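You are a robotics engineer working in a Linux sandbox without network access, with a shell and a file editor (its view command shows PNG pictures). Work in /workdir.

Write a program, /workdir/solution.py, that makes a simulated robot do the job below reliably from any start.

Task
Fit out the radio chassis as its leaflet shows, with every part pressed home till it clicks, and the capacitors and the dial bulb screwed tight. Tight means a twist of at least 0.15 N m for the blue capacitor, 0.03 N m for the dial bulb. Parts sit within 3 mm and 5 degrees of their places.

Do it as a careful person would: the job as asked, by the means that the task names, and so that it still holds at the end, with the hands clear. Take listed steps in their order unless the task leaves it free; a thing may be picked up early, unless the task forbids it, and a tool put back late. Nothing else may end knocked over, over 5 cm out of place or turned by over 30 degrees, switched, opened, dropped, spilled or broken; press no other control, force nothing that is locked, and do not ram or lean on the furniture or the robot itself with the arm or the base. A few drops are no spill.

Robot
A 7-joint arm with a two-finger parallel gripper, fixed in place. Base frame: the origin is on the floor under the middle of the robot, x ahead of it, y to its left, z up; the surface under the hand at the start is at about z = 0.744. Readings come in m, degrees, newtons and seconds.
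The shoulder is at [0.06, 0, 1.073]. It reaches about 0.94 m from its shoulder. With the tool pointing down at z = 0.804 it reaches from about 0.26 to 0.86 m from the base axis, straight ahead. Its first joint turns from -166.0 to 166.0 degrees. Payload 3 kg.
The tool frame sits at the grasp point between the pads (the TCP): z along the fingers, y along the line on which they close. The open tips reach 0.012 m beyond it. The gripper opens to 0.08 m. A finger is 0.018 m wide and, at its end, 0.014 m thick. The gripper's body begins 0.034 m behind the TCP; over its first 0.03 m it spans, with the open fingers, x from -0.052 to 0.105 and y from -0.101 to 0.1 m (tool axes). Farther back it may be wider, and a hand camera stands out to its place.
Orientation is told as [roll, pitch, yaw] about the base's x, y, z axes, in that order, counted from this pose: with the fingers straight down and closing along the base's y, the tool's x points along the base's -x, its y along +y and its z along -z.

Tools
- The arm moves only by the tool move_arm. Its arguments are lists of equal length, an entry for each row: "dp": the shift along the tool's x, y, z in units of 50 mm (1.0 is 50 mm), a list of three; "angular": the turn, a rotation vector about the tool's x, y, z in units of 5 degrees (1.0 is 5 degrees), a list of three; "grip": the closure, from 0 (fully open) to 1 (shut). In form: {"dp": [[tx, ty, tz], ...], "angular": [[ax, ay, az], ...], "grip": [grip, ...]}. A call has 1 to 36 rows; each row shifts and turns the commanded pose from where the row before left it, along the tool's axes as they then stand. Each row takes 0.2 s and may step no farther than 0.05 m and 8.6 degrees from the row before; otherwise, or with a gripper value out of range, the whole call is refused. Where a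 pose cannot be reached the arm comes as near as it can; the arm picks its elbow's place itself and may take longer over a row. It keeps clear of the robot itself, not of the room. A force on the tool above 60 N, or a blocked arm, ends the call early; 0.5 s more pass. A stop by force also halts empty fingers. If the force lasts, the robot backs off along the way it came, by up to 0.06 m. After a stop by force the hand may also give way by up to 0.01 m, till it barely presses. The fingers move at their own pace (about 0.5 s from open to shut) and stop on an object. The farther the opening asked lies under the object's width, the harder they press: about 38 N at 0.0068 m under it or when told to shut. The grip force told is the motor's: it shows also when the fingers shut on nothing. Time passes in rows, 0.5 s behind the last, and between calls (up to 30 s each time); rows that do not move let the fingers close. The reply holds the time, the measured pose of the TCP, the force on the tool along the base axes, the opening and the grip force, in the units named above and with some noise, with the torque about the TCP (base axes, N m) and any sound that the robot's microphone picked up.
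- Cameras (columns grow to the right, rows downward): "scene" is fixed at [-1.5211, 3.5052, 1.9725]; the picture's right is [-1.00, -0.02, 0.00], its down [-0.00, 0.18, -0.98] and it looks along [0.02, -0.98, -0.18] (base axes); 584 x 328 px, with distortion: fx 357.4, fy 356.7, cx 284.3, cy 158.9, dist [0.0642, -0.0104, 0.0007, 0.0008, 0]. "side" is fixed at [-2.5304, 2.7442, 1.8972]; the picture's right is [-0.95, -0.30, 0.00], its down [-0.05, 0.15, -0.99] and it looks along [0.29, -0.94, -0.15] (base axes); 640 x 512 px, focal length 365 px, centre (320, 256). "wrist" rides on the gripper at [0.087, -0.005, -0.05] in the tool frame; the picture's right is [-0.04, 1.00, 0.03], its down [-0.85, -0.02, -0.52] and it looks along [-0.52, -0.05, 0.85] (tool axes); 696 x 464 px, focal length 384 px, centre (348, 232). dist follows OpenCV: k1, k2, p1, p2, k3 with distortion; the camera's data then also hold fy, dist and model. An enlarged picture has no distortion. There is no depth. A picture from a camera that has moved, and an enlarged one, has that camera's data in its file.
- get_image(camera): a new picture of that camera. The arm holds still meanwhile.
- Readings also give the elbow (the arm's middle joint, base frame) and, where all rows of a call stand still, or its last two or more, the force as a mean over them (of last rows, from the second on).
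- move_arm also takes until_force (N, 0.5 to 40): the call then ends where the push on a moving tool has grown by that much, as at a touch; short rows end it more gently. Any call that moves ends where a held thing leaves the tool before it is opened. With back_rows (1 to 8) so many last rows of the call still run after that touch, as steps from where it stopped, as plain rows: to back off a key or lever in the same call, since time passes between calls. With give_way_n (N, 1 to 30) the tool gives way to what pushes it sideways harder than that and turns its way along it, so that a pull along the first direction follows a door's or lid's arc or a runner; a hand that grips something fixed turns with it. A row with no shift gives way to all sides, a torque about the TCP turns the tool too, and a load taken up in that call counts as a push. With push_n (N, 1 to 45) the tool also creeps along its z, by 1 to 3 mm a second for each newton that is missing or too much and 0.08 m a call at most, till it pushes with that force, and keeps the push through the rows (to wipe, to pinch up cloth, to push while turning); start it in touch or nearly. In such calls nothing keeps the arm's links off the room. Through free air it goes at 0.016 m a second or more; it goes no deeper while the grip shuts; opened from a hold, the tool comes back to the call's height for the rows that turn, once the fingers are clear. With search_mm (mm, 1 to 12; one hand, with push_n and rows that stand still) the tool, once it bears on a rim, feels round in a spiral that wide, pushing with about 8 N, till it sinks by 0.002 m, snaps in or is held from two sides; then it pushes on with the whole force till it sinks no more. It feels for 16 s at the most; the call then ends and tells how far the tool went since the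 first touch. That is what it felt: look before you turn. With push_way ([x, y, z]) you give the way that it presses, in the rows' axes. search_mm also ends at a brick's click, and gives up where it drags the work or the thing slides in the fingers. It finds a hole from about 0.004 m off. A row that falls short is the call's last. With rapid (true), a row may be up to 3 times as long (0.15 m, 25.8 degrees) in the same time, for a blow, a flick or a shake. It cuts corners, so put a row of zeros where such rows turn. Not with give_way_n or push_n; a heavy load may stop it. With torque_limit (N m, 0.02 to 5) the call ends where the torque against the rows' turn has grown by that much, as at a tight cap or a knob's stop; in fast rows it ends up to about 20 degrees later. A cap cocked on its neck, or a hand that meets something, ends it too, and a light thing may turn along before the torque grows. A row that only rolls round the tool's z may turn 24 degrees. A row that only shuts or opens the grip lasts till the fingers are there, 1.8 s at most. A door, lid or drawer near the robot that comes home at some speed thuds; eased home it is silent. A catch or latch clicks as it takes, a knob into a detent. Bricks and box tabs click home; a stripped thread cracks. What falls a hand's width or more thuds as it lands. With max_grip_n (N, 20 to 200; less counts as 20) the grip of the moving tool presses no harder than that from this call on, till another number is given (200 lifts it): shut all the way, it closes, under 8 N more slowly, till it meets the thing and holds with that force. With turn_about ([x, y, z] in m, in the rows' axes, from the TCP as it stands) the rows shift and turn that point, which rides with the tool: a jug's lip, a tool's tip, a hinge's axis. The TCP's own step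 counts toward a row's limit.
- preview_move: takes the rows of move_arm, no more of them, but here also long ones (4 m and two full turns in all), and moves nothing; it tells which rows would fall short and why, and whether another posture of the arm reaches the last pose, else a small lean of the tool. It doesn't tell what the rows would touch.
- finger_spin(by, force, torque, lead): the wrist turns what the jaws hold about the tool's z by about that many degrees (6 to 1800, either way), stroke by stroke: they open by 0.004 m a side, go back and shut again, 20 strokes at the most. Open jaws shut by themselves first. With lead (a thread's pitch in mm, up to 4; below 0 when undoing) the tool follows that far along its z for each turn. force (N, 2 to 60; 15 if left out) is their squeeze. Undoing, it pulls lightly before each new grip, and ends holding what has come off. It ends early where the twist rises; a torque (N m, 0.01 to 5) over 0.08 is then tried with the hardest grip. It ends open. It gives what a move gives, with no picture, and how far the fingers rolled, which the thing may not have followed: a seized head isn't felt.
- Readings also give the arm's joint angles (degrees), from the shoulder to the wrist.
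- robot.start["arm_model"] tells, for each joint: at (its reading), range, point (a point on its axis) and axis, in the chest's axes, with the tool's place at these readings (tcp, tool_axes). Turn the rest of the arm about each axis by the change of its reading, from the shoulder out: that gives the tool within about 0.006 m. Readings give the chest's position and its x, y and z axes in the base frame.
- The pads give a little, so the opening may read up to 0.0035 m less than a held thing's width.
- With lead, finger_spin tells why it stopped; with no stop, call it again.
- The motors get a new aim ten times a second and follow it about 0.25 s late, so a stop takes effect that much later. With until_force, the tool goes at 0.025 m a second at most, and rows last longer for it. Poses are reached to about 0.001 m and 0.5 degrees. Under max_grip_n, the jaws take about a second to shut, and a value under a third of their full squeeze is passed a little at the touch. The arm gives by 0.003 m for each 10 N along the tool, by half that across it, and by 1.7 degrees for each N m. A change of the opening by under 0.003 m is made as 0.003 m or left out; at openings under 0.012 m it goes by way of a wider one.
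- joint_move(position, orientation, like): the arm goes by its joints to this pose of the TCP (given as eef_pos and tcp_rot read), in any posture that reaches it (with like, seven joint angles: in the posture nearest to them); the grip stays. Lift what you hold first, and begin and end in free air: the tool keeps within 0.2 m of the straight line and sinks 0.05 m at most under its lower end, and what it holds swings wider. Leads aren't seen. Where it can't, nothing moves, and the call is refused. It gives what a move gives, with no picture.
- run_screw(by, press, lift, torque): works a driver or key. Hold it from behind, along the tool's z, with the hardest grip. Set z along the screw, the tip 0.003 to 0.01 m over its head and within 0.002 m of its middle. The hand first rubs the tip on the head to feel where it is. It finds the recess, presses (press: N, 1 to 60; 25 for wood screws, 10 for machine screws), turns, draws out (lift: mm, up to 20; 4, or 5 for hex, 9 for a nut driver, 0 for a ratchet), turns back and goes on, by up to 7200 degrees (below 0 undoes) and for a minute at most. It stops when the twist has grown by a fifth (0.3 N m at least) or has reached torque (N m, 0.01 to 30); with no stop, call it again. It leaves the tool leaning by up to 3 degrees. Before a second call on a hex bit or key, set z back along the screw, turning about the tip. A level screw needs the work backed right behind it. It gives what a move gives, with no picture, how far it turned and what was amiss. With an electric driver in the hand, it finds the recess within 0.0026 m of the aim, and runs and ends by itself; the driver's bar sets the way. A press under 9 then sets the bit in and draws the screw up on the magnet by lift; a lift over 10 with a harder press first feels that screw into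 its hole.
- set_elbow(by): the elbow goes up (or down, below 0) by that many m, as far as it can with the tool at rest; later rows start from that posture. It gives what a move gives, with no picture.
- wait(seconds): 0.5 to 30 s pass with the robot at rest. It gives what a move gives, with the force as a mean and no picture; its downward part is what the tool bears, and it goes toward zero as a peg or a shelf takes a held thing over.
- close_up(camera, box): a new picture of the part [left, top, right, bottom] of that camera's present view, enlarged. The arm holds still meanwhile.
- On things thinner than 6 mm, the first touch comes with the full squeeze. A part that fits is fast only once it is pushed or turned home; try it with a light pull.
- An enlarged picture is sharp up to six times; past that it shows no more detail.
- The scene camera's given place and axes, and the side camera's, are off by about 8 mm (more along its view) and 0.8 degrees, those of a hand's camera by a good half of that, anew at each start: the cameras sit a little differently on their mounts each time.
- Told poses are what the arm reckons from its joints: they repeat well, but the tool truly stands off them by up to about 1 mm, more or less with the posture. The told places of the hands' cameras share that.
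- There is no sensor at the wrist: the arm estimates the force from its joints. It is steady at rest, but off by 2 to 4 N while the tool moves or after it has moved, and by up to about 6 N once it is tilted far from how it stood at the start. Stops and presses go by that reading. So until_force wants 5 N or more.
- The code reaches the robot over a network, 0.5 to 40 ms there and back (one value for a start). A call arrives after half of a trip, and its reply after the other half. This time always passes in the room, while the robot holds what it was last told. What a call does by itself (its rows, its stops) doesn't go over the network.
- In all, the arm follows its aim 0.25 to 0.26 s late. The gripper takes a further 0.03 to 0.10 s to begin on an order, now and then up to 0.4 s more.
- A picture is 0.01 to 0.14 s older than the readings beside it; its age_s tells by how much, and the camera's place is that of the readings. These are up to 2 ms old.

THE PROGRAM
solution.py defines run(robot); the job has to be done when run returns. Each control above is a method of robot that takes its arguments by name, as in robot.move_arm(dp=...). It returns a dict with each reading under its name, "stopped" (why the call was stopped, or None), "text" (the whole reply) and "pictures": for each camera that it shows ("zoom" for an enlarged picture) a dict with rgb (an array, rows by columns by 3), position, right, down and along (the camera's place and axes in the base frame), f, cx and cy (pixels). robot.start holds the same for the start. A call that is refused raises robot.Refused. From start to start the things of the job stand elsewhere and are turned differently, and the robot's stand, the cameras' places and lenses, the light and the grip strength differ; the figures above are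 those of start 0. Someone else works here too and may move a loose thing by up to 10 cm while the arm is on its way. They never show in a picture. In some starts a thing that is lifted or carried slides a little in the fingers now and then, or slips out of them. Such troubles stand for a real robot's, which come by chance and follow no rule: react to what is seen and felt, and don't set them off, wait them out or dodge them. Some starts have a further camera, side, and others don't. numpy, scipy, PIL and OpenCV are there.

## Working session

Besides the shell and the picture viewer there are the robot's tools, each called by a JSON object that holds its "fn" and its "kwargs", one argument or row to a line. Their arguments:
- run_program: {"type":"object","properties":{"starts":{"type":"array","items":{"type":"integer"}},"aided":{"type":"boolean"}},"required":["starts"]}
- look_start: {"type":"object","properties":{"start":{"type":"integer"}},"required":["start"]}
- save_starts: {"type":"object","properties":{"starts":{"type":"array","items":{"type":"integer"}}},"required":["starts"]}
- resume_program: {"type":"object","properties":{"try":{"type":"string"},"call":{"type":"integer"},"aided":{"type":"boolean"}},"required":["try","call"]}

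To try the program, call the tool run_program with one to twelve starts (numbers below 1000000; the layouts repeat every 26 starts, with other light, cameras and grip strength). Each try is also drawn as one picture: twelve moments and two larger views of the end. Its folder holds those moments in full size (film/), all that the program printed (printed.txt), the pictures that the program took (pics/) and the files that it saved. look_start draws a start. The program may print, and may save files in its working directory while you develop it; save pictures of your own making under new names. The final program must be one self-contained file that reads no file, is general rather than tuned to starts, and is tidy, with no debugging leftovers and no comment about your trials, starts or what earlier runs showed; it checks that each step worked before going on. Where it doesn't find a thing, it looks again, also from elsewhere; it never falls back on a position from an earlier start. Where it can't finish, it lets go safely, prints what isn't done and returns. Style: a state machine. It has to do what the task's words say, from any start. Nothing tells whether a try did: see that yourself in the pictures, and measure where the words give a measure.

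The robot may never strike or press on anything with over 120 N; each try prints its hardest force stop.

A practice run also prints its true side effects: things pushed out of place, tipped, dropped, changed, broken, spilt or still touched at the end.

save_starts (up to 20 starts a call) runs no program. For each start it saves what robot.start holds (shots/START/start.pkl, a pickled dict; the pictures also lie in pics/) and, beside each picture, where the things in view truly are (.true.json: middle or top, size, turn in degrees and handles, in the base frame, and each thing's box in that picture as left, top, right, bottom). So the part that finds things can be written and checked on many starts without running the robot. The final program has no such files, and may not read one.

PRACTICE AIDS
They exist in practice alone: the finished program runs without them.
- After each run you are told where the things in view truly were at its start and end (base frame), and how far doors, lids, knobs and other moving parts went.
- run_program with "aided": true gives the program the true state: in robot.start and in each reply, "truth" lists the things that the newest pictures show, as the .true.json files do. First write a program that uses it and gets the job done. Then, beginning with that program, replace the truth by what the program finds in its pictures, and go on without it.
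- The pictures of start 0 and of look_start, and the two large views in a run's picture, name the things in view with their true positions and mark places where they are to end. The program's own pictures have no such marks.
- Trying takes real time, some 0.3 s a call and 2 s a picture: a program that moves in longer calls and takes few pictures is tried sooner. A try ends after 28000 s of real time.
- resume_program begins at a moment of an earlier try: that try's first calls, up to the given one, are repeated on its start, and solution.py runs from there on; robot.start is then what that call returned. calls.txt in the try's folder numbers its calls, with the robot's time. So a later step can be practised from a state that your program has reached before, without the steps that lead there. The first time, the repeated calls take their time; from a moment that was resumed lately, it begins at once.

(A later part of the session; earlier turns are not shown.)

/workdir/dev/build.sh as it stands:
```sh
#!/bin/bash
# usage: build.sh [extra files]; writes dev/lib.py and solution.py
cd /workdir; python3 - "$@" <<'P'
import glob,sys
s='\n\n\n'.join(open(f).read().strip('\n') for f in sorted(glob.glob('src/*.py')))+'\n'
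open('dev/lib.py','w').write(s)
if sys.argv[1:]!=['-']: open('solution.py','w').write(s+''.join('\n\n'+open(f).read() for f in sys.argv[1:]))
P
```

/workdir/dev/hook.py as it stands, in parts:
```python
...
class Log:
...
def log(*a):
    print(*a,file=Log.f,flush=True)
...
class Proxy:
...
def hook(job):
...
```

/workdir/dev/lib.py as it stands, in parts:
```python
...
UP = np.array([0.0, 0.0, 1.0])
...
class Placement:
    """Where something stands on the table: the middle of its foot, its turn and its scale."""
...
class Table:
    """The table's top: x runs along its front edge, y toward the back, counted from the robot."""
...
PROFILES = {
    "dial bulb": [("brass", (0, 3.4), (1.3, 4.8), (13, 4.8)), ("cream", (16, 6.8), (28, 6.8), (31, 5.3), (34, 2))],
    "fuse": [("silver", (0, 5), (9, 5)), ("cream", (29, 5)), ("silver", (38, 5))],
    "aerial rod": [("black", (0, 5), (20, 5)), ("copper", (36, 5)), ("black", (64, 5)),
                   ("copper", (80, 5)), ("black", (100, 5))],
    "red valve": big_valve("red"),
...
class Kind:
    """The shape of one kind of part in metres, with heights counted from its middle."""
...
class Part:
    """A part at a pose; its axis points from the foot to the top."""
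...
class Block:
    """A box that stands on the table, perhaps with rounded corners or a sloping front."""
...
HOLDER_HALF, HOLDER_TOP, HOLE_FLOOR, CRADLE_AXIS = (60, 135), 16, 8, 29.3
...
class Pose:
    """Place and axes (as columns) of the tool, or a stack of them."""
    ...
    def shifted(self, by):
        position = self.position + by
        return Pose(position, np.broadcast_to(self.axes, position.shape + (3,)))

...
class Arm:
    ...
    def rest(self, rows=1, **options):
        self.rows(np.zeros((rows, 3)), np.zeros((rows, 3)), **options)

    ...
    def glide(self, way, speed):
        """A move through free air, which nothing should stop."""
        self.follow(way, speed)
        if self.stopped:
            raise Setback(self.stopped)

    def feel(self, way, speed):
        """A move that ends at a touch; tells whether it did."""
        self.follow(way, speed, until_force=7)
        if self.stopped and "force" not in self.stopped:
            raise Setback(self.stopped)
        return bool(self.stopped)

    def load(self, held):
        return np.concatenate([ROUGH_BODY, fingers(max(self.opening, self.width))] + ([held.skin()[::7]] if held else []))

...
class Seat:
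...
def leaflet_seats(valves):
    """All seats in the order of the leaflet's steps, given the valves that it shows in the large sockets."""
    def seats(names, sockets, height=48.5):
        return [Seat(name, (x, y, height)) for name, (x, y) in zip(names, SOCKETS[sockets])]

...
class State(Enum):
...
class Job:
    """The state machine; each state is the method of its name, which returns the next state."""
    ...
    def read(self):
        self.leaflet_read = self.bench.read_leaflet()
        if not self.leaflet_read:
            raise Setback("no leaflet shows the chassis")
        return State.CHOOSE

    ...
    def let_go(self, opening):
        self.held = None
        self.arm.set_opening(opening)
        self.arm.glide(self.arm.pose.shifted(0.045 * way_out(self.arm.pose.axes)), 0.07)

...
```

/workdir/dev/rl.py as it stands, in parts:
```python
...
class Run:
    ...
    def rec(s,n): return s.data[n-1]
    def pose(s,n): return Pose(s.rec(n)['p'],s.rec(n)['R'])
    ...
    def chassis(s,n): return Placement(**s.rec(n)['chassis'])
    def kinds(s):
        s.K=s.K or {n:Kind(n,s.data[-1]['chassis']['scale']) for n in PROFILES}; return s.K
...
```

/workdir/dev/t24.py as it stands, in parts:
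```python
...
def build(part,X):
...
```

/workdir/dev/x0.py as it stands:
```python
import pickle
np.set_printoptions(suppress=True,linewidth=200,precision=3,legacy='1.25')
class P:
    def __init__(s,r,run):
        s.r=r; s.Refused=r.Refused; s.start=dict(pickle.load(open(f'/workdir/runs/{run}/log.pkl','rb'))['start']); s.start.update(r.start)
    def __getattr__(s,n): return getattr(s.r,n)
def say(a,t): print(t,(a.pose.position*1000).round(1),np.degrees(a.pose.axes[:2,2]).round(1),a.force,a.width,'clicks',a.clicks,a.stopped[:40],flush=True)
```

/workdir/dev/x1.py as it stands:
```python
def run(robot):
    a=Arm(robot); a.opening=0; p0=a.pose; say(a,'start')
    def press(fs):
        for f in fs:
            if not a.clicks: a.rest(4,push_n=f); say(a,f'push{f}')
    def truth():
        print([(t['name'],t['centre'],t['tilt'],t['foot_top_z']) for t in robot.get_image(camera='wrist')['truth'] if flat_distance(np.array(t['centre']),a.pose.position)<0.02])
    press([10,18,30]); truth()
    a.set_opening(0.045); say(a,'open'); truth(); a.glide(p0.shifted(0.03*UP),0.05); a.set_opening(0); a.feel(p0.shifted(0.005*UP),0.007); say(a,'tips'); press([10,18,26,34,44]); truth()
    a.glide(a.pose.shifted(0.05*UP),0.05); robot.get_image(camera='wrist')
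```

```bash
cd /workdir && cat runs/024_start7/calls.txt; export OMP_NUM_THREADS=1 && cat > dev/t26.py <<'P'
from rl import *
import re
for name in ('022_start7','022_start9'):
    R=Run(name); t=open(R.dir+'/log.txt').read()
    for m in re.finditer(r'#\d+ p(\d+) cpu\d+\] PRESS (.*)\n((?:   .*\n)*)',t):
        n=int(m[1]); r=R.rec(n+1); P=[np.array(x.split(),float)/1000 for x in re.findall(r"\} \[([^\]]*)\] F",m[3])]
        if not P: continue
        print(name,m[2],((r['p']-P[-1])*1000).round(1),re.findall(r"push_n': (\d+)",m[3]),r['state'])
P
cd dev && python3 t26.py; ls ../runs/024_start7/pics; cat ../runs/024_start7/pics/*wrist.json | grep -A3 position | head -40
```

```text
1 1.6 s move_arm
2 2.7 s move_arm
3 3.7 s wait
4 3.8 s get_image
5 6.5 s move_arm
6 7.5 s wait
7 7.6 s get_image
8 12.1 s move_arm
9 13.1 s wait
10 13.2 s get_image
11 17.7 s move_arm
12 18.8 s wait
13 18.8 s get_image
14 21.1 s move_arm
15 22.2 s wait
16 22.2 s get_image
17 24.5 s move_arm
18 25.6 s wait
19 25.6 s get_image
20 30.1 s move_arm
21 31.1 s wait
22 31.1 s get_image
23 33.5 s move_arm
24 34.5 s wait
25 34.5 s get_image
26 36.5 s move_arm
27 37.6 s wait
28 37.6 s get_image
29 40.9 s move_arm
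30 41.9 s wait
31 41.9 s get_image
32 48.1 s move_arm
33 49.2 s wait
34 49.2 s get_image
35 52.5 s move_arm
36 53.5 s wait
37 53.5 s get_image
38 55.6 s move_arm
39 56.6 s wait
40 56.6 s get_image
41 58.5 s move_arm
42 59.5 s wait
43 59.5 s get_image
44 61.4 s move_arm
45 62.4 s wait
46 62.5 s get_image
47 64.3 s move_arm
48 65.4 s wait
49 65.4 s get_image
50 67.4 s move_arm
51 68.5 s wait
52 68.5 s get_image
53 70.2 s move_arm
54 71.2 s wait
55 71.2 s get_image
56 73.3 s move_arm
57 74.3 s wait
58 74.3 s get_image
59 76.2 s move_arm
60 77.2 s wait
61 77.2 s get_image
62 79.1 s move_arm
63 80.1 s wait
64 80.2 s get_image
65 82.0 s move_arm
66 83.0 s wait
67 83.0 s get_image
68 84.9 s move_arm
69 85.9 s wait
70 85.9 s get_image
71 88.0 s move_arm
72 89.0 s wait
73 89.1 s get_image
74 91.2 s move_arm
75 92.2 s wait
76 92.2 s get_image
77 94.1 s move_arm
78 95.1 s wait
79 95.1 s get_image
80 97.2 s move_arm
81 98.2 s wait
82 98.2 s get_image
83 100.3 s move_arm
84 101.3 s wait
85 101.3 s get_image
86 103.4 s move_arm
87 104.4 s wait
88 104.4 s get_image
89 106.3 s move_arm
90 107.3 s wait
91 107.3 s get_image
92 109.2 s move_arm
93 110.2 s wait
94 110.3 s get_image
95 112.1 s move_arm
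96 113.1 s wait
97 113.2 s get_image
98 115.2 s move_arm
99 116.2 s wait
100 116.3 s get_image
101 118.1 s move_arm
102 119.1 s wait
103 119.2 s get_image
104 121.1 s move_arm
105 122.2 s wait
106 122.2 s get_image
107 124.0 s move_arm
108 125.0 s wait
109 125.1 s get_image
110 127.1 s move_arm
111 128.1 s wait
112 128.2 s get_image
113 130.2 s move_arm
114 131.2 s wait
115 131.3 s get_image
116 133.3 s move_arm
117 134.3 s wait
118 134.4 s get_image
119 157.2 s move_arm
120 158.2 s wait
121 158.3 s get_image
122 162.8 s move_arm
123 163.8 s wait
124 163.9 s get_image
125 167.3 s move_arm
126 168.3 s wait
127 168.4 s get_image
128 170.9 s move_arm
129 171.9 s move_arm
130 172.9 s wait
131 172.9 s get_image
132 174.1 s move_arm
133 175.8 s move_arm
134 177.0 s move_arm
135 178.5 s move_arm
136 180.1 s move_arm
137 186.2 s move_arm
138 188.2 s move_arm
139 189.3 s move_arm
140 191.8 s move_arm
141 192.7 s move_arm
142 194.0 s move_arm
143 195.3 s move_arm
144 198.0 s move_arm
145 199.0 s wait
146 199.1 s get_image
147 201.7 s move_arm
148 202.7 s wait
149 202.7 s get_image
150 205.1 s move_arm
151 206.1 s move_arm
152 207.1 s wait
153 207.1 s get_image
154 208.2 s move_arm
155 209.8 s move_arm
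156 210.9 s move_arm
157 212.4 s move_arm
158 213.4 s move_arm
159 218.0 s move_arm
160 219.1 s wait
161 219.1 s get_image
162 220.5 s move_arm
163 221.6 s move_arm
164 224.0 s move_arm
165 224.9 s move_arm
166 226.2 s move_arm
167 227.5 s move_arm
168 230.6 s move_arm
169 231.6 s wait
170 231.6 s get_image
171 234.7 s move_arm
172 235.7 s wait
173 235.7 s get_image
174 238.1 s move_arm
175 239.0 s move_arm
176 240.1 s wait
177 240.1 s get_image
178 241.0 s move_arm
179 243.0 s move_arm
180 244.1 s move_arm
181 245.6 s move_arm
182 246.9 s move_arm
183 252.6 s move_arm
184 253.6 s wait
185 253.7 s get_image
186 254.5 s move_arm
187 255.6 s move_arm
188 256.5 s move_arm
189 257.6 s wait
190 257.6 s get_image
191 258.4 s move_arm
192 260.6 s move_arm
193 332.1 s finger_spin
194 333.0 s move_arm
195 334.3 s move_arm
196 335.4 s wait
197 335.4 s get_image
198 338.4 s move_arm
199 339.4 s wait
200 339.4 s get_image
201 341.7 s move_arm
202 342.7 s wait
203 342.7 s get_image
204 344.7 s move_arm
205 345.7 s move_arm
206 346.7 s wait
207 346.7 s get_image
208 347.7 s move_arm
209 349.4 s move_arm
210 350.5 s move_arm
211 351.9 s move_arm
212 353.0 s move_arm
213 355.0 s move_arm
214 356.0 s wait
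215 356.0 s get_image
216 356.8 s move_arm
217 357.8 s move_arm
218 358.7 s move_arm
219 359.7 s wait
220 359.7 s get_image
221 360.7 s move_arm
222 362.7 s move_arm
223 364.0 s move_arm
224 365.4 s move_arm
225 366.9 s move_arm
226 368.3 s move_arm
227 369.3 s wait
228 369.3 s get_image
229 371.9 s move_arm
230 372.9 s wait
231 372.9 s get_image
232 375.5 s move_arm
233 376.5 s wait
234 376.5 s get_image
235 379.4 s move_arm
236 380.3 s move_arm
237 381.4 s wait
238 381.4 s get_image
239 382.3 s move_arm
240 384.1 s move_arm
241 385.2 s move_arm
242 386.7 s move_arm
243 388.1 s move_arm
244 393.9 s move_arm
245 394.9 s wait
246 394.9 s get_image
247 395.7 s move_arm
248 396.6 s move_arm
249 397.6 s move_arm
250 398.6 s wait
251 398.6 s get_image
252 399.4 s move_arm
253 402.3 s move_arm
254 403.5 s move_arm
255 404.8 s move_arm
256 405.8 s wait
257 405.9 s get_image
258 409.0 s move_arm
259 410.0 s wait
260 410.0 s get_image
261 412.1 s move_arm
262 413.1 s wait
263 413.1 s get_image
264 416.4 s move_arm
265 417.4 s move_arm
266 418.4 s wait
267 418.4 s get_image
268 419.4 s move_arm
269 421.7 s move_arm
270 422.8 s move_arm
271 424.4 s move_arm
272 426.0 s move_arm
273 433.0 s move_arm
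274 435.0 s move_arm
275 436.1 s move_arm
276 438.4 s move_arm
277 439.5 s move_arm
278 440.9 s move_arm
279 442.1 s move_arm
280 443.6 s move_arm
281 444.6 s wait
282 444.7 s get_image
283 447.3 s move_arm
284 448.4 s wait
285 448.4 s get_image
286 455.6 s move_arm
287 456.6 s move_arm
288 457.6 s wait
289 457.6 s get_image
290 458.6 s move_arm
291 460.7 s move_arm
292 461.8 s move_arm
293 463.2 s move_arm
294 464.1 s move_arm
295 465.2 s move_arm
296 466.1 s move_arm
297 468.1 s move_arm
298 469.9 s move_arm
299 470.9 s wait
300 470.9 s get_image
301 473.1 s move_arm
302 474.1 s wait
303 474.2 s get_image
304 476.2 s move_arm
305 477.2 s wait
306 477.3 s get_image
307 479.3 s move_arm
308 480.3 s wait
309 480.3 s get_image
310 484.2 s move_arm
311 485.2 s move_arm
312 486.2 s wait
313 486.2 s get_image
314 487.2 s move_arm
315 489.3 s move_arm
316 490.5 s move_arm
317 492.0 s move_arm
318 493.0 s move_arm
319 496.7 s move_arm
320 497.9 s set_elbow
321 499.0 s wait
322 499.0 s get_image
323 500.0 s move_arm
324 501.0 s wait
325 501.1 s get_image
326 502.1 s move_arm
327 503.1 s wait
328 503.1 s get_image
329 504.5 s move_arm
330 505.6 s move_arm
331 508.0 s move_arm
332 509.1 s move_arm
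333 510.5 s move_arm
334 511.7 s move_arm
335 515.0 s move_arm
336 516.0 s wait
337 516.1 s get_image
338 519.5 s move_arm
339 520.5 s wait
340 520.6 s get_image
341 523.2 s move_arm
342 524.1 s move_arm
343 525.1 s wait
344 525.2 s get_image
345 526.1 s move_arm
346 528.5 s move_arm
347 530.0 s move_arm
348 531.5 s move_arm
349 532.8 s move_arm
350 537.8 s move_arm
351 538.8 s wait
352 538.8 s get_image
353 539.6 s move_arm
354 540.8 s move_arm
355 541.7 s move_arm
356 542.7 s wait
357 542.8 s get_image
358 543.8 s move_arm
359 545.8 s move_arm
360 618.5 s finger_spin
361 619.5 s move_arm
362 620.8 s move_arm
363 621.8 s wait
364 621.9 s get_image
365 626.1 s move_arm
366 627.1 s wait
367 627.1 s get_image
368 629.4 s move_arm
369 630.4 s wait
370 630.5 s get_image
371 632.8 s move_arm
372 633.7 s move_arm
373 634.8 s wait
374 634.8 s get_image
375 635.7 s move_arm
376 637.5 s move_arm
377 638.6 s move_arm
378 639.9 s move_arm
379 641.5 s move_arm
380 648.4 s move_arm
381 649.5 s wait
382 649.5 s get_image
383 651.5 s move_arm
384 652.6 s move_arm
385 654.7 s move_arm
386 655.8 s move_arm
387 657.2 s move_arm
388 658.4 s move_arm
389 662.1 s move_arm
390 663.2 s wait
391 663.2 s get_image
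392 666.5 s move_arm
393 667.5 s wait
394 667.5 s get_image
395 669.3 s move_arm
396 670.2 s move_arm
397 671.2 s wait
398 671.2 s get_image
399 672.2 s move_arm
400 674.5 s move_arm
401 675.7 s move_arm
402 677.0 s move_arm
403 678.9 s move_arm
404 682.2 s move_arm
405 683.2 s wait
406 683.3 s get_image
407 684.1 s move_arm
408 685.8 s move_arm
409 686.8 s move_arm
410 687.8 s wait
411 687.8 s get_image
412 688.6 s move_arm
413 690.4 s move_arm
414 753.3 s finger_spin
415 778.6 s finger_spin
416 779.5 s move_arm
417 780.8 s move_arm
418 781.9 s wait
419 781.9 s get_image
420 785.0 s move_arm
421 786.0 s wait
422 786.0 s get_image
423 788.3 s move_arm
424 789.3 s wait
425 789.3 s get_image
426 794.8 s move_arm
427 795.7 s move_arm
428 796.8 s wait
429 796.8 s get_image
430 797.7 s move_arm
431 799.7 s move_arm
432 800.8 s move_arm
433 802.3 s move_arm
434 803.3 s move_arm
435 807.0 s move_arm
436 808.4 s move_arm
437 809.5 s move_arm
438 811.6 s move_arm
439 813.2 s move_arm
440 814.5 s move_arm
441 815.8 s move_arm
442 817.3 s move_arm
443 818.3 s wait
444 818.3 s get_image
445 821.2 s move_arm
446 822.2 s wait
447 822.2 s get_image
448 829.2 s move_arm
449 830.2 s move_arm
450 831.2 s wait
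451 831.2 s get_image
452 832.2 s move_arm
453 834.5 s move_arm
454 835.6 s move_arm
455 837.0 s move_arm
456 837.9 s move_arm
457 841.8 s move_arm
458 843.1 s set_elbow
459 844.1 s wait
460 844.1 s get_image
461 845.5 s move_arm
462 846.6 s move_arm
463 848.8 s move_arm
464 849.9 s move_arm
465 851.2 s move_arm
466 852.7 s move_arm
467 856.0 s move_arm
468 857.0 s wait
469 857.0 s get_image
470 860.5 s move_arm
471 861.5 s wait
472 861.5 s get_image
473 863.9 s move_arm
474 864.8 s move_arm
475 865.9 s wait
476 865.9 s get_image
477 866.8 s move_arm
478 869.0 s move_arm
479 870.1 s move_arm
480 871.6 s move_arm
481 873.5 s move_arm
482 878.8 s move_arm
483 879.9 s wait
484 879.9 s get_image
485 880.7 s move_arm
486 882.2 s move_arm
487 883.2 s move_arm
488 884.2 s wait
489 884.2 s get_image
490 885.0 s move_arm
491 887.8 s move_arm
492 889.1 s move_arm
493 890.5 s move_arm
494 892.0 s move_arm
495 893.4 s move_arm
496 894.4 s wait
497 894.4 s get_image
498 899.5 s move_arm
499 900.5 s wait
500 900.5 s get_image
501 903.4 s move_arm
502 904.4 s wait
503 904.5 s get_image
504 908.4 s move_arm
505 909.4 s move_arm
506 910.4 s wait
507 910.4 s get_image
508 911.4 s move_arm
509 913.3 s move_arm
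510 914.4 s move_arm
511 915.8 s move_arm
512 916.7 s move_arm
513 922.3 s move_arm
514 923.6 s move_arm
515 924.7 s move_arm
516 926.9 s move_arm
517 928.0 s move_arm
518 929.3 s move_arm
519 930.5 s move_arm
520 933.7 s move_arm
521 934.7 s wait
522 934.7 s get_image
523 937.0 s move_arm
524 938.0 s wait
525 938.0 s get_image
526 940.6 s move_arm
527 941.6 s move_arm
528 942.6 s wait
529 942.6 s get_image
530 943.6 s move_arm
531 945.9 s move_arm
532 947.0 s move_arm
533 948.6 s move_arm
534 949.5 s move_arm
535 953.3 s move_arm
536 954.3 s wait
537 954.3 s get_image
538 955.7 s move_arm
539 956.8 s move_arm
540 959.1 s move_arm
541 960.2 s move_arm
542 961.6 s move_arm
543 963.0 s move_arm
544 966.1 s move_arm
545 967.2 s wait
546 967.2 s get_image
547 970.2 s move_arm
548 971.2 s wait
549 971.3 s get_image
550 973.4 s move_arm
551 974.3 s move_arm
552 975.4 s wait
553 975.4 s get_image
554 976.3 s move_arm
555 978.3 s move_arm
556 979.4 s move_arm
557 980.9 s move_arm
558 982.6 s move_arm
559 987.5 s move_arm
560 988.5 s wait
561 988.6 s get_image
562 989.4 s move_arm
563 990.7 s move_arm
564 991.5 s move_arm
565 992.5 s wait
566 992.5 s get_image
567 993.5 s move_arm
568 996.0 s move_arm
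569 997.3 s move_arm
570 998.6 s move_arm
571 1000.0 s move_arm
572 1001.3 s move_arm
573 1002.4 s wait
574 1002.4 s get_image
575 1004.0 s move_arm
576 1007.6 s move_arm
577 1008.8 s move_arm
578 1009.8 s wait
579 1009.8 s get_image
580 1012.7 s move_arm
581 1013.7 s wait
582 1013.7 s get_image
583 1017.0 s move_arm
584 1017.9 s move_arm
585 1019.0 s wait
586 1019.0 s get_image
587 1019.9 s move_arm
588 1021.9 s move_arm
589 1023.2 s move_arm
590 1024.5 s move_arm
591 1025.5 s move_arm
592 1030.2 s move_arm
593 1031.2 s wait
594 1031.3 s get_image
595 1032.7 s move_arm
596 1033.8 s move_arm
597 1036.3 s move_arm
598 1037.5 s move_arm
599 1038.8 s move_arm
600 1040.2 s move_arm
601 1043.3 s move_arm
602 1044.4 s wait
603 1044.4 s get_image
604 1047.5 s move_arm
605 1048.5 s wait
606 1048.5 s get_image
607 1050.8 s move_arm
608 1051.8 s move_arm
609 1052.8 s wait
610 1052.8 s get_image
611 1053.8 s move_arm
612 1055.7 s move_arm
613 1056.8 s move_arm
614 1058.4 s move_arm
615 1060.4 s move_arm
616 1065.7 s move_arm
617 1066.8 s wait
618 1066.8 s get_image
619 1067.6 s move_arm
620 1069.1 s move_arm
621 1070.1 s move_arm
622 1071.1 s wait
623 1071.1 s get_image
624 1072.1 s move_arm
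625 1074.5 s move_arm
626 1075.8 s move_arm
627 1077.2 s move_arm
628 1079.2 s move_arm
629 1080.5 s move_arm
630 1081.5 s wait
631 1081.5 s get_image
632 1084.4 s move_arm
633 1088.0 s move_arm
634 1089.2 s move_arm
635 1090.2 s wait
636 1090.2 s get_image
637 1093.1 s move_arm
638 1094.1 s wait
639 1094.2 s get_image
640 1099.6 s move_arm
641 1101.2 s move_arm
642 1102.2 s wait
643 1102.2 s get_image
644 1103.2 s move_arm
645 1105.1 s move_arm
646 1106.2 s move_arm
647 1107.8 s move_arm
648 1109.4 s move_arm
649 1114.7 s move_arm
650 1116.6 s move_arm
651 1117.8 s move_arm
652 1120.3 s move_arm
653 1121.2 s move_arm
654 1122.5 s move_arm
655 1123.8 s move_arm
656 1125.5 s move_arm
657 1126.5 s wait
658 1126.5 s get_image
659 1129.4 s move_arm
660 1130.4 s wait
661 1130.4 s get_image
662 1138.7 s move_arm
663 1139.6 s move_arm
664 1140.7 s wait
665 1140.7 s get_image
666 1141.6 s move_arm
667 1143.5 s move_arm
668 1144.7 s move_arm
669 1146.2 s move_arm
670 1147.2 s move_arm
671 1152.3 s move_arm
672 1153.3 s wait
673 1153.4 s get_image
674 1154.7 s move_arm
675 1155.9 s move_arm
676 1158.0 s move_arm
677 1159.1 s move_arm
678 1160.6 s move_arm
679 1164.4 s move_arm
680 1165.5 s wait
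681 1165.5 s get_image
682 1168.7 s move_arm
683 1169.7 s wait
684 1169.8 s get_image
685 1173.1 s move_arm
686 1174.0 s move_arm
687 1175.1 s wait
688 1175.1 s get_image
689 1176.0 s move_arm
690 1178.2 s move_arm
691 1179.3 s move_arm
692 1180.6 s move_arm
693 1182.5 s move_arm
694 1186.3 s move_arm
695 1187.3 s wait
696 1187.3 s get_image
697 1188.1 s move_arm
698 1189.7 s move_arm
699 1190.6 s move_arm
700 1191.6 s wait
701 1191.6 s get_image
702 1192.6 s move_arm
703 1195.4 s move_arm
704 1196.7 s move_arm
705 1198.1 s move_arm
706 1199.6 s move_arm
707 1201.0 s move_arm
708 1202.0 s wait
709 1202.0 s get_image
710 1204.9 s move_arm
711 1208.5 s move_arm
712 1209.6 s move_arm
713 1210.6 s wait
714 1210.7 s get_image
715 1213.3 s move_arm
716 1214.3 s wait
717 1214.3 s get_image
718 1217.9 s move_arm
719 1218.8 s move_arm
720 1219.5 s move_arm
721 1220.6 s wait
722 1220.6 s get_image
723 1223.2 s move_arm
724 1224.3 s move_arm
725 1225.6 s move_arm
726 1226.6 s move_arm
727 1228.6 s move_arm
728 1229.9 s move_arm
729 1231.0 s move_arm
730 1233.7 s move_arm
731 1234.8 s move_arm
732 1236.3 s move_arm
733 1237.6 s move_arm
734 1239.5 s move_arm
735 1240.5 s wait
736 1240.5 s get_image
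737 1242.8 s move_arm
738 1243.8 s wait
739 1243.9 s get_image
740 1247.5 s move_arm
741 1248.5 s move_arm
742 1249.5 s wait
743 1249.5 s get_image
744 1250.5 s move_arm
745 1252.4 s move_arm
746 1253.5 s move_arm
747 1254.8 s move_arm
748 1256.0 s move_arm
749 1260.2 s move_arm
750 1261.2 s wait
751 1261.2 s get_image
752 1262.8 s move_arm
753 1264.5 s move_arm
754 1266.8 s move_arm
755 1267.9 s move_arm
756 1269.2 s move_arm
757 1270.5 s move_arm
758 1273.8 s move_arm
759 1274.8 s wait
760 1274.9 s get_image
761 1277.9 s move_arm
762 1279.0 s wait
763 1279.0 s get_image
764 1282.7 s move_arm
765 1283.7 s move_arm
766 1284.7 s wait
767 1284.7 s get_image
768 1285.7 s move_arm
769 1287.8 s move_arm
770 1288.9 s move_arm
771 1290.5 s move_arm
772 1292.3 s move_arm
773 1295.5 s move_arm
774 1296.5 s wait
775 1296.5 s get_image
776 1297.3 s move_arm
777 1298.9 s move_arm
778 1299.8 s move_arm
779 1300.8 s wait
780 1300.9 s get_image
781 1301.9 s move_arm
782 1304.8 s move_arm
783 1306.2 s move_arm
784 1307.5 s move_arm
785 1309.5 s move_arm
786 1310.8 s move_arm
787 1311.8 s wait
788 1311.9 s get_image
789 1314.9 s move_arm
790 1320.1 s move_arm
791 1321.0 s move_arm
792 1322.0 s wait
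793 1322.1 s get_image
794 1325.3 s move_arm
795 1326.3 s wait
796 1326.3 s get_image
797 1328.2 s move_arm
798 1329.2 s wait
799 1329.2 s get_image
800 1331.7 s move_arm
801 1332.7 s wait
802 1332.7 s get_image
803 1334.7 s move_arm
804 1335.7 s wait
805 1335.8 s get_image
806 1338.2 s move_arm
807 1339.2 s wait
808 1339.3 s get_image
809 1344.8 s move_arm
810 1345.8 s wait
811 1345.9 s get_image
812 1348.3 s move_arm
813 1349.3 s wait
814 1349.3 s get_image
815 1351.1 s move_arm
816 1352.2 s wait
817 1352.2 s get_image
818 1355.4 s move_arm
819 1356.4 s wait
820 1356.4 s get_image
821 1362.6 s move_arm
822 1363.7 s wait
823 1363.7 s get_image
824 1366.9 s move_arm
825 1368.0 s wait
826 1368.0 s get_image
827 1370.0 s move_arm
828 1371.0 s wait
829 1371.1 s get_image
830 1373.1 s move_arm
831 1374.2 s wait
832 1374.2 s get_image
833 1376.0 s move_arm
834 1377.1 s wait
835 1377.1 s get_image
836 1378.9 s move_arm
837 1380.0 s wait
838 1380.0 s get_image
839 1381.8 s move_arm
840 1382.9 s wait
841 1382.9 s get_image
842 1384.5 s move_arm
843 1385.6 s wait
844 1385.6 s get_image
845 1387.7 s move_arm
846 1388.7 s wait
847 1388.7 s get_image
848 1390.7 s move_arm
849 1391.7 s wait
850 1391.7 s get_image
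851 1393.6 s move_arm
852 1394.6 s wait
853 1394.6 s get_image
854 1396.6 s move_arm
855 1397.6 s wait
856 1397.6 s get_image
857 1399.5 s move_arm
858 1400.5 s wait
859 1400.5 s get_image
860 1402.6 s move_arm
861 1403.6 s wait
862 1403.6 s get_image
863 1405.7 s move_arm
864 1406.7 s wait
865 1406.7 s get_image
866 1408.5 s move_arm
867 1409.6 s wait
868 1409.6 s get_image
869 1411.6 s move_arm
870 1412.7 s wait
871 1412.7 s get_image
872 1414.7 s move_arm
873 1415.7 s wait
874 1415.8 s get_image
875 1417.8 s move_arm
876 1418.8 s wait
877 1418.9 s get_image
878 1420.7 s move_arm
879 1421.7 s wait
880 1421.7 s get_image
881 1423.6 s move_arm
882 1424.6 s wait
883 1424.6 s get_image
884 1426.5 s move_arm
885 1427.5 s wait
886 1427.5 s get_image
887 1429.6 s move_arm
888 1430.6 s wait
889 1430.7 s get_image
890 1432.5 s move_arm
891 1433.5 s wait
892 1433.5 s get_image
893 1435.4 s move_arm
894 1436.4 s wait
895 1436.5 s get_image
896 1438.3 s move_arm
897 1439.3 s wait
898 1439.4 s get_image
899 1441.4 s move_arm
900 1442.4 s wait
901 1442.5 s get_image
902 1444.5 s move_arm
903 1445.5 s wait
904 1445.6 s get_image
905 1447.6 s move_arm
906 1448.6 s wait
907 1448.7 s get_image
908 1462.9 s move_arm
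909 1464.0 s wait
910 1464.0 s get_image
911 1466.7 s move_arm
912 1467.7 s wait
913 1467.7 s get_image
914 1470.3 s move_arm
915 1471.3 s move_arm
916 1472.3 s wait
917 1472.3 s get_image
918 1473.3 s move_arm
919 1475.4 s move_arm
920 1476.5 s move_arm
921 1478.1 s move_arm
922 1479.1 s move_arm
923 1481.6 s move_arm
924 1482.9 s move_arm
925 1484.0 s move_arm
926 1486.4 s move_arm
927 1487.6 s move_arm
928 1488.9 s move_arm
929 1490.2 s move_arm
930 1493.1 s move_arm
931 1494.1 s wait
932 1494.2 s get_image
933 1496.8 s move_arm
934 1497.9 s wait
935 1497.9 s get_image
936 1500.0 s move_arm
937 1501.0 s move_arm
938 1502.0 s wait
939 1502.0 s get_image
940 1503.0 s move_arm
941 1504.9 s move_arm
942 1506.1 s move_arm
943 1507.4 s move_arm
944 1508.6 s move_arm
945 1512.7 s move_arm
946 1513.7 s wait
947 1513.8 s get_image
948 1515.2 s move_arm
949 1517.3 s move_arm
950 1519.5 s move_arm
951 1520.6 s move_arm
952 1522.0 s move_arm
953 1525.4 s move_arm
954 1526.4 s wait
955 1526.4 s get_image
956 1529.9 s move_arm
957 1530.9 s wait
958 1530.9 s get_image
959 1533.4 s move_arm
960 1534.3 s move_arm
961 1535.3 s wait
962 1535.3 s get_image
963 1536.3 s move_arm
964 1538.5 s move_arm
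965 1539.6 s move_arm
966 1541.1 s move_arm
967 1543.0 s move_arm
968 1547.5 s move_arm
969 1548.6 s wait
970 1548.6 s get_image
971 1549.4 s move_arm
972 1551.0 s move_arm
973 1552.0 s move_arm
974 1553.1 s wait
975 1553.1 s get_image
976 1553.9 s move_arm
977 1556.7 s move_arm
978 1558.0 s move_arm
979 1559.3 s move_arm
980 1561.1 s move_arm
981 1562.4 s move_arm
982 1563.5 s wait
983 1563.5 s get_image
984 1565.0 s move_arm
985 1567.9 s move_arm
986 1568.9 s move_arm
987 1569.9 s wait
988 1569.9 s get_image
989 1572.4 s move_arm
990 1573.4 s wait
991 1573.4 s get_image
992 1578.7 s move_arm
993 1579.7 s move_arm
994 1580.7 s wait
995 1580.7 s get_image
996 1581.7 s move_arm
997 1583.6 s move_arm
998 1584.7 s move_arm
999 1586.3 s move_arm
1000 1587.9 s move_arm
1001 1592.5 s move_arm
1002 1593.5 s wait
1003 1593.5 s get_image
1004 1594.9 s move_arm
1005 1596.0 s wait
1006 1596.0 s get_image
1007 1597.2 s move_arm
1008 1597.7 s move_arm
1009 1598.7 s move_arm
1010 1600.6 s move_arm
1011 1604.2 s move_arm
1012 1605.2 s wait
1013 1605.3 s get_image
1014 1608.1 s move_arm
1015 1609.1 s wait
1016 1609.2 s get_image
1017 1611.6 s move_arm
1018 1612.7 s wait
1019 1612.7 s get_image
1020 1614.7 s move_arm
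1021 1615.8 s wait
1022 1615.8 s get_image
1023 1618.9 s move_arm
1024 1619.8 s move_arm
1025 1620.9 s wait
1026 1620.9 s get_image
1027 1621.8 s move_arm
1028 1624.2 s move_arm
1029 1625.3 s move_arm
1030 1626.7 s move_arm
1031 1627.7 s move_arm
1032 1631.8 s move_arm
1033 1632.8 s wait
1034 1632.8 s get_image
1035 1634.0 s move_arm
1036 1636.2 s move_arm
1037 1638.4 s move_arm
1038 1639.3 s move_arm
1039 1640.6 s move_arm
1040 1641.9 s move_arm
1041 1645.2 s move_arm
1042 1646.2 s wait
1043 1646.3 s get_image
1044 1649.7 s move_arm
1045 1650.8 s wait
1046 1650.8 s get_image
1047 1652.7 s move_arm
1048 1653.6 s move_arm
1049 1654.7 s wait
1050 1654.7 s get_image
1051 1655.6 s move_arm
1052 1658.0 s move_arm
1053 1659.1 s move_arm
1054 1660.4 s move_arm
1055 1662.5 s move_arm
1056 1665.8 s move_arm
1057 1666.8 s wait
1058 1666.9 s get_image
1059 1667.7 s move_arm
1060 1669.2 s move_arm
1061 1670.2 s move_arm
1062 1671.2 s wait
1063 1671.2 s get_image
1064 1672.2 s move_arm
1065 1674.8 s move_arm
1066 1676.1 s move_arm
1067 1678.0 s move_arm
1068 1679.4 s move_arm
1069 1680.4 s wait
1070 1680.4 s get_image
1071 1681.8 s move_arm
1072 1685.8 s move_arm
1073 1686.7 s move_arm
1074 1687.7 s wait
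1075 1687.8 s get_image
1076 1690.8 s move_arm
1077 1691.8 s wait
1078 1691.9 s get_image
1079 1694.2 s move_arm
1080 1695.5 s move_arm
1081 1696.6 s wait
1082 1696.6 s get_image
1083 1699.3 s move_arm
1084 1700.5 s move_arm
1085 1702.0 s move_arm
1086 1703.0 s move_arm
1087 1706.8 s move_arm
1088 1708.1 s move_arm
1089 1709.2 s move_arm
1090 1711.6 s move_arm
1091 1712.7 s move_arm
1092 1714.1 s move_arm
1093 1715.3 s move_arm
1094 1718.2 s move_arm
1095 1719.3 s wait
1096 1719.3 s get_image
1097 1722.0 s move_arm
1098 1723.0 s wait
1099 1723.0 s get_image
1100 1725.2 s move_arm
1101 1726.1 s move_arm
1102 1727.1 s wait
1103 1727.2 s get_image
1104 1728.1 s move_arm
1105 1730.5 s move_arm
1106 1731.6 s move_arm
1107 1732.9 s move_arm
1108 1733.8 s move_arm
1109 1735.8 s move_arm
1110 1737.8 s move_arm
1111 1738.8 s wait
1112 1738.8 s get_image
1113 1740.9 s move_arm
1114 1741.9 s wait
1115 1742.0 s get_image
1116 1743.8 s move_arm
1117 1744.8 s wait
1118 1744.8 s get_image
1119 1746.9 s move_arm
1120 1747.9 s wait
1121 1748.0 s get_image
1122 1750.8 s move_arm
1123 1751.7 s move_arm
1124 1752.8 s wait
1125 1752.8 s get_image
1126 1753.8 s move_arm
1127 1755.7 s move_arm
1128 1756.8 s move_arm
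1129 1758.3 s move_arm
1130 1759.4 s move_arm
1131 1763.9 s move_arm
1132 1765.7 s set_elbow
1133 1766.7 s wait
1134 1766.7 s get_image
1135 1768.1 s move_arm
1136 1769.3 s move_arm
1137 1771.8 s move_arm
1138 1773.0 s move_arm
1139 1774.3 s move_arm
1140 1775.6 s move_arm
1141 1778.9 s move_arm
1142 1779.9 s wait
1143 1780.0 s get_image
1144 1783.8 s move_arm
1145 1784.8 s wait
1146 1784.8 s get_image
1147 1787.0 s move_arm
1148 1788.0 s move_arm
1149 1789.0 s wait
1150 1789.0 s get_image
1151 1790.0 s move_arm
1152 1792.1 s move_arm
1153 1793.2 s move_arm
1154 1794.8 s move_arm
1155 1796.6 s move_arm
1156 1800.8 s move_arm
1157 1801.8 s wait
1158 1801.8 s get_image
1159 1802.6 s move_arm
1160 1804.3 s move_arm
1161 1805.5 s move_arm
1162 1806.5 s wait
1163 1806.5 s get_image
1164 1807.3 s move_arm
1165 1810.1 s move_arm
1166 1811.4 s move_arm
1167 1812.8 s move_arm
1168 1814.1 s move_arm
1169 1815.1 s wait
1170 1815.2 s get_image
1171 1816.8 s move_arm
1172 1820.1 s move_arm
1173 1821.0 s move_arm
1174 1822.1 s wait
1175 1822.1 s get_image
1176 1824.7 s move_arm
1177 1825.8 s wait
1178 1825.8 s get_image
1179 1827.5 s move_arm
1180 1834.7 s move_arm
1181 1836.2 s move_arm
1182 1837.2 s wait
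1183 1837.2 s get_image
1184 1838.2 s move_arm
1185 1840.5 s move_arm
1186 1841.7 s move_arm
1187 1843.0 s move_arm
1188 1844.0 s move_arm
1189 1851.5 s move_arm
1190 1852.5 s wait
1191 1852.6 s get_image
1192 1854.0 s move_arm
1193 1855.1 s move_arm
1194 1857.2 s move_arm
1195 1858.3 s move_arm
1196 1859.6 s move_arm
1197 1860.9 s move_arm
1198 1864.0 s move_arm
1199 1865.0 s wait
1200 1865.0 s get_image
1201 1868.5 s move_arm
1202 1869.5 s wait
1203 1869.5 s get_image
1204 1871.6 s move_arm
1205 1872.5 s move_arm
1206 1873.5 s wait
1207 1873.5 s get_image
1208 1874.5 s move_arm
1209 1876.6 s move_arm
1210 1877.8 s move_arm
1211 1879.1 s move_arm
1212 1881.0 s move_arm
1213 1883.9 s move_arm
1214 1884.9 s wait
1215 1885.0 s get_image
1216 1885.8 s move_arm
1217 1886.9 s move_arm
1218 1890.0 s move_arm
1219 1891.1 s wait
1220 1891.1 s get_image
1221 1892.1 s move_arm
1222 1895.6 s move_arm
1223 1896.9 s move_arm
1224 1898.2 s move_arm
1225 1899.6 s move_arm
1226 1899.6 s get_image
1227 1901.7 s move_arm
1228 1901.7 s get_image
1229 1903.0 s move_arm
1230 1904.2 s move_arm
1231 1905.6 s move_arm
1232 1906.9 s move_arm
1233 1908.2 s move_arm
1234 1909.6 s move_arm
1235 1910.9 s move_arm
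1236 1912.2 s move_arm
1237 1912.3 s get_image
1238 1914.0 s move_arm
1239 1914.0 s get_image
022_start7 fuse [-0.4  0.  39.2] ['10', '18'] check
022_start7 grey valve [-0.9  0.9 38.3] ['10', '18'] check
022_start7 gold valve [-0.8  0.4 36.7] ['10', '18'] check
022_start7 red valve [-1.5  0.9 37.3] ['10', '18'] check
022_start7 glass valve [-0.3  0.3 35.7] ['10', '18'] check
022_start7 glass valve [-0.5 -0.2 34.8] ['10', '18'] check
022_start7 glass valve [-0.9  0.8 35.6] ['10', '18'] check
022_start7 coil [-0.7  0.1 39.9] ['10'] check
022_start7 coil [-0.6 -0.1 39.7] ['10'] check
022_start7 screening can [ -0.6   2.1 105.5] ['10', '18', '26', '34', '44'] insert
022_start7 screening can [-244.9  113.5  105.3] ['10', '18', '26', '34', '44'] set_down
022_start7 screening can [ -0.2   1.2 106.2] ['10', '18', '26', '34', '44'] insert
022_start7 screening can [-245.2  112.4  106. ] ['10', '18', '26', '34', '44'] set_down
022_start7 screening can [ -1.    0.5 112.4] ['10', '18', '26'] insert
022_start7 screening can [-245.6  112.9  105.5] ['10', '18', '26', '34', '44'] set_down
022_start7 screening can [ -0.1   0.2 106.3] ['10', '18', '26', '34', '44'] insert
1290_wrist.json
1290_wrist.png
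1292_wrist.json
1292_wrist.png
1301_wrist.json
1301_wrist.png
1303_wrist.json
1303_wrist.png
{"position": [0.6052, -0.293, 0.8969], "right": [-0.3565, 0.9289, 0.1004], "down": [0.7805, 0.237, 0.5785], "along": [0.5136, 0.2846, -0.8095], "f": 354.3, "cx": 348.0, "cy": 232.0, "age_s": 0.11}{"position": [0.6052, -0.2932, 0.8973], "right": [-0.355, 0.9292, 0.1029], "down": [0.7825, 0.2351, 0.5766], "along": [0.5116, 0.2852, -0.8105], "f": 354.3, "cx": 348.0, "cy": 232.0, "age_s": 0.118}{"position": [0.6051, -0.293, 0.9118], "right": [-0.3568, 0.9267, 0.1182], "down": [0.7863, 0.2297, 0.5735], "along": [0.5043, 0.2975, -0.8106], "f": 354.3, "cx": 348.0, "cy": 232.0, "age_s": 0.103}{"position": [0.6035, -0.2903, 0.9373], "right": [-0.3555, 0.9296, 0.0979], "down": [0.7888, 0.2422, 0.5649], "along": [0.5013, 0.278, -0.8193], "f": 354.3, "cx": 348.0, "cy": 232.0, "age_s": 0.112}Traceback (most recent call last):
  File "/workdir/dev/t26.py", line 6, in <module>
    n=int(m[1]); r=R.rec(n+1); P=[np.array(x.split(),float)/1000 for x in re.findall(r"\} \[([^\]]*)\] F",m[3])]
                   ~~~~~^^^^^
  File "/workdir/dev/rl.py", line 8, in rec
    def rec(s,n): return s.data[n-1]
                         ~~~~~~^^^^^
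IndexError: list index out of range
```

```bash
cd /workdir
sed -i 's/a.glide(p0.shifted(0.03\*UP),0.05);/a.glide(p0.shifted(0.03*UP),0.05); a.glide(p0.shifted(0.03*UP),0.05);/' dev/x1.py; dev/build.sh dev/x0.py dev/x1.py
```

```text
(no output)
```

{"fn": "resume_program", "kwargs": {
  "try": "022_start7",
  "call": 1222,
  "aided": true
}}

```text
start 7: the program ran to its end; ended at 1917 s after 18 calls; force stops 0; side effects: none; picture: runs/025_start7/film.png
truly, at the start (base frame, m): radio chassis middle [0.644, -0.126, 0.795], turned 80.0 degrees; red valve middle [0.506, 0.17, 0.762], turned 172.0 degrees; gold valve middle [0.826, 0.038, 0.762], turned -128.0 degrees; grey valve middle [0.566, 0.18, 0.762], turned 98.0 degrees; small glass valve middle [0.585, 0.259, 0.756], turned 82.0 degrees; small glass valve middle [0.529, 0.039, 0.756], turned 46.0 degrees; small glass valve middle [0.518, 0.107, 0.756], turned 129.0 degrees; copper coil middle [0.537, 0.269, 0.761], turned 142.0 degrees; copper coil middle [0.502, -0.101, 0.761], turned 167.0 degrees; blue capacitor middle [0.783, -0.274, 0.76], turned -151.0 degrees; dial bulb middle [0.463, -0.215, 0.753], turned 122.0 degrees; black aerial rod middle [0.722, -0.377, 0.774], turned 90.0 degrees
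truly, at the end (base frame, m): radio chassis middle [0.643, -0.125, 0.795], turned 80.0 degrees; red valve middle [0.582, -0.126, 0.833], turned -103.0 degrees; grey valve middle [0.644, -0.12, 0.833], turned -125.0 degrees; small glass valve middle [0.723, -0.016, 0.82], turned 30.0 degrees; small glass valve middle [0.682, -0.254, 0.82], turned -121.0 degrees; small glass valve middle [0.702, -0.135, 0.82], turned -120.0 degrees; screening can middle [0.682, -0.254, 0.821], turned -53.0 degrees; copper coil middle [0.693, -0.194, 0.822], turned 41.0 degrees; copper coil middle [0.713, -0.075, 0.822], turned -152.0 degrees; dial bulb middle [0.635, -0.176, 0.808], turned 10.0 degrees; white fuse middle [0.625, -0.234, 0.805], turned 80.0 degrees; black aerial rod middle [0.567, -0.213, 0.843], turned -100.0 degrees; parts holder middle [0.62, -0.377, 0.761], turned -90.0 degrees; radio leaflet middle [0.944, -0.156, 0.889], turned -99.0 degrees; valve holder middle [0.708, 0.139, 0.754], turned -99.0 degrees
start [ 683.9 -252.5  852.1] [-1.2 -0.6] [-1.1  2.4 -0.9] 0.0292 clicks 0 stopped in row 15: the force on the tool
push10 [ 683.9 -252.8  849.2] [-1.  -0.5] [-3.4  2.6 10.2] 0.0292 clicks 0 
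push18 [ 684.6 -253.   849.2] [-0.9 -0.4] [-5.6  4.  17.2] 0.0292 clicks 0 
push30 [ 684.5 -253.1  849.1] [-0.6 -0.3] [-9.7  5.4 30.5] 0.0292 clicks 0 
[('screening can', [0.683, -0.253, 0.821], 1, [0.789, 0.853])]
open [ 684.6 -253.2  849. ] [-0.9 -0.3] [-0.6  3.4 -2. ] 0.0451 clicks 0 
[('screening can', [0.683, -0.254, 0.821], 0, [0.789, 0.853])]
tips [ 684.3 -252.2  866.7] [-1.3 -0.7] [-1.9  0.3 -0.4] 0.0 clicks 0 stopped in row 16: the force on the tool
push10 [ 685.6 -252.4  866.8] [-0.9 -0.7] [-3.6  3.1 10.5] 0.0 clicks 0 
push18 [ 685.9 -252.4  866.7] [-0.8 -0.8] [-6.1  3.3 18.9] 0.0 clicks 0 
push26 [ 685.8 -252.4  866.7] [-0.7 -0.9] [-8.8  4.2 26.1] 0.0 clicks 0 
push34 [ 685.9 -252.7  866.7] [-0.6 -0.9] [-10.2   5.   34.1] 0.0 clicks 0 
push44 [ 686.  -252.5  866.6] [-0.5 -1. ] [-15.    6.5  44.9] 0.0 clicks 0 
[('screening can', [0.684, -0.254, 0.821], 2, [0.789, 0.854])]
```

```bash
cd /workdir && cat >> dev/x0.py <<'P'
def restore(robot,run,n):
    D=pickle.load(open(f'/workdir/runs/{run}/log.pkl','rb'))['data']; r=D[n-1]
    if 'wrist' not in robot.start['pictures']: robot.start['pictures']=robot.get_image(camera='wrist')['pictures']
    job=Job(Proxy(robot)); b=job.bench; b.camera.mount_error=r['err']; b.chassis=Placement(**r['chassis']); b.kinds={k:Kind(k,b.chassis.scale) for k in PROFILES}
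    part=lambda t:t and Part(b.kinds[t[0]],*t[1:])
    b.table=Table(Placement(**r['table'][0]),*r['table'][1:]); b.white=r['white']; b.cards=[Placement(**k) for k in r['cards']]
    b.holders=[Block(Placement(**h),(-60,60),(-135,135),HOLDER_TOP) for h in r['holders']]; b.loose=[part(t) for t in r['loose']]; b.seats=leaflet_seats(r['names'][5:8])
    for x,d in zip(b.seats,r['done']): x.done=d
    job.leaflet_read=True; job.held=part(r['held']); job.arm.opening=0 if job.held else job.arm.width
    Log.f=sys.stdout; hook(job); return job
P
cat > dev/x1.py <<'P'
def run(robot):
    job=restore(robot,'022_start7',253); a=job.arm; p0=a.pose; b=job.bench
    def press(fs):
        c=a.clicks
        for f in fs:
            if a.clicks==c: a.rest(4,push_n=f); say(a,f'push{f}')
        return a.clicks>c
    for k in (2,1):
        for _ in range(2): a.glide(Pose(np.append(a.pose.position[:2],0.93),a.pose.axes),0.03)
        g=p0.shifted(k*np.array([0.0196,0.119,0])); a.glide(g.shifted(0.08*UP),0.1); a.feel(g.shifted(0.02*UP),0.02); a.feel(g.shifted(-0.006*UP),0.007); say(a,f'down{k}')
        if press([10,18,26]): b.seats[13+k].done=True; break
    job.let_go(0.045)
    state=State.CHOOSE
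    try:
        for _ in range(12):
            state=getattr(job,state.name.lower())()
            if state is State.CHECK: break
    except Setback as e: print(e)
P
dev/build.sh dev/hook.py dev/x0.py dev/x1.py
```

```text
(no output)
```

{"fn": "resume_program", "kwargs": {
  "try": "022_start7",
  "call": 1222,
  "aided": true
}}

```text
start 7: the program ran to its end; ended at 2018 s after 80 calls; force stops 0; side effects: valve screen is still touched; picture: runs/026_start7/film.png
truly, at the start (base frame, m): radio chassis middle [0.644, -0.126, 0.795], turned 80.0 degrees; red valve middle [0.506, 0.17, 0.762], turned 172.0 degrees; gold valve middle [0.826, 0.038, 0.762], turned -128.0 degrees; grey valve middle [0.566, 0.18, 0.762], turned 98.0 degrees; small glass valve middle [0.585, 0.259, 0.756], turned 82.0 degrees; small glass valve middle [0.529, 0.039, 0.756], turned 46.0 degrees; small glass valve middle [0.518, 0.107, 0.756], turned 129.0 degrees; copper coil middle [0.537, 0.269, 0.761], turned 142.0 degrees; copper coil middle [0.502, -0.101, 0.761], turned 167.0 degrees; blue capacitor middle [0.783, -0.274, 0.76], turned -151.0 degrees; dial bulb middle [0.463, -0.215, 0.753], turned 122.0 degrees; black aerial rod middle [0.722, -0.377, 0.774], turned 90.0 degrees
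truly, at the end (base frame, m): radio chassis middle [0.643, -0.125, 0.795], turned 81.0 degrees; red valve middle [0.582, -0.126, 0.833], turned -103.0 degrees; gold valve middle [0.591, -0.072, 0.833], turned -98.0 degrees; screening can middle [0.423, -0.234, 0.819], turned -114.0 degrees; blue capacitor middle [0.654, -0.062, 0.826], turned -96.0 degrees; parts holder middle [0.62, -0.377, 0.761], turned -90.0 degrees
 move_arm {'push_n': 26} [724.5 -14.9 849.2] F [-11.8, -0.8, 25.6] T [-0.2, -0.16, -0.06] w 0.0292 | mean force: [-11.44, -0.77, 24.89]
push26 [724.5 -14.9 849.2] [-1.  -0.5] [-11.8  -0.8  25.6] 0.0292 clicks 0 
      #13 move_arm {'until_force': 7} [ 704.  -133.7  852.7] F [-2.2, 2.2, 3.2] T [-0.34, -0.23, -0.09] w 0.0292 | stopped in row 19: UF
down1 [ 704.  -133.7  852.7] [-1.1 -0.6] [-2.2  2.2  3.2] 0.0292 clicks 0 stopped in row 19: the force on the tool
      #14 move_arm {'push_n': 10} [ 704.2 -133.8  852.4] F [-2.2, 2.6, 9.8] T [-0.27, -0.27, -0.09] w 0.0292 | mean force: [-2.35, 2.37, 8.15]
push10 [ 704.2 -133.8  852.4] [-1.1 -0.6] [-2.2  2.6  9.8] 0.0292 clicks 0 
      #15 move_arm {'push_n': 18} [ 703.2 -134.3  851.4] F [-8.3, 2.5, 15.7] T [-0.14, -0.46, 0.02] w 0.0292 | mean force: [-7.24, 2.68, 16.1] / heard: snap
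push18 [ 703.2 -134.3  851.4] [-0.8 -0.4] [-8.3  2.5 15.7] 0.0292 clicks 1 
[1935s #17 p0 cpu1] INSPECT screening can
   saw screening can s0.53 tilt 89 (true 90) err [0.3 0.  0. ]
   grasp screening can use2 c8.0 skew0 lean10 tw0 along0 roll0 bite13 w30.1 open44
[1944s #25 p2 cpu2] PICK screening can
   hover screening can s0.57 tilt 89 (true 90) err [-0.8 -0.7 -0.1] | prior screening can s0.53 tilt 89 (true 90) err [-0.2 -0.2 -0.1] | width 0.0296
[1955s #33 p3 cpu2] SET_DOWN screening can
      #38 move_arm {'until_force': 7} [ 377.4 -343.1  764.5] F [-1.4, 4.2, -0.4] T [-0.43, -0.26, -0.11] w 0.0296 | stopped in row 8: UF
[1966s #40 p3 cpu2] INSPECT screening can
   saw screening can s0.57 tilt 89 (true 90) err [ 0.4  0.5 -0.5]
   grasp screening can use1 c2.8 skew0 lean45 tw0 along19 roll0 bite13 w30.1 open44
[1975s #47 p5 cpu3] PICK screening can
   hover screening can s0.53 tilt 89 (true 90) err [-0.4  0.5  0.3] | prior screening can s0.57 tilt 89 (true 90) err [-0.5  0.6  0.2] | width 0.03
[1985s #55 p6 cpu3] SET_DOWN screening can
   held screening can s0.72 tilt 2 (true 1) err [-1.8 -0.4  0.9] | prior  [-0.8 -0.4  0.1] slid 2.8
      #62 move_arm {'until_force': 7} [ 423.4 -234.1  799.9] F [0.5, 2.1, -1.6] T [0.02, -0.17, 0.09] w 0.03 | stopped in row 8: UF
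[1999s #64 p7 cpu3] INSPECT screening can
   saw screening can s0.31 tilt 0 (true 0) err [0.5 0.  0.9]
   grasp screening can use0 c0.5 skew0 lean90 tw0 along25 roll0 biteinf w30.1 open44
[2008s #71 p9 cpu3] PICK screening can
   hover screening can s0.30 tilt 0 (true 0) err [-1.   0.2 -0.9] | prior screening can s0.31 tilt 0 (true 0) err [-0.5  0.1 -0.9] | width 0.0292
```

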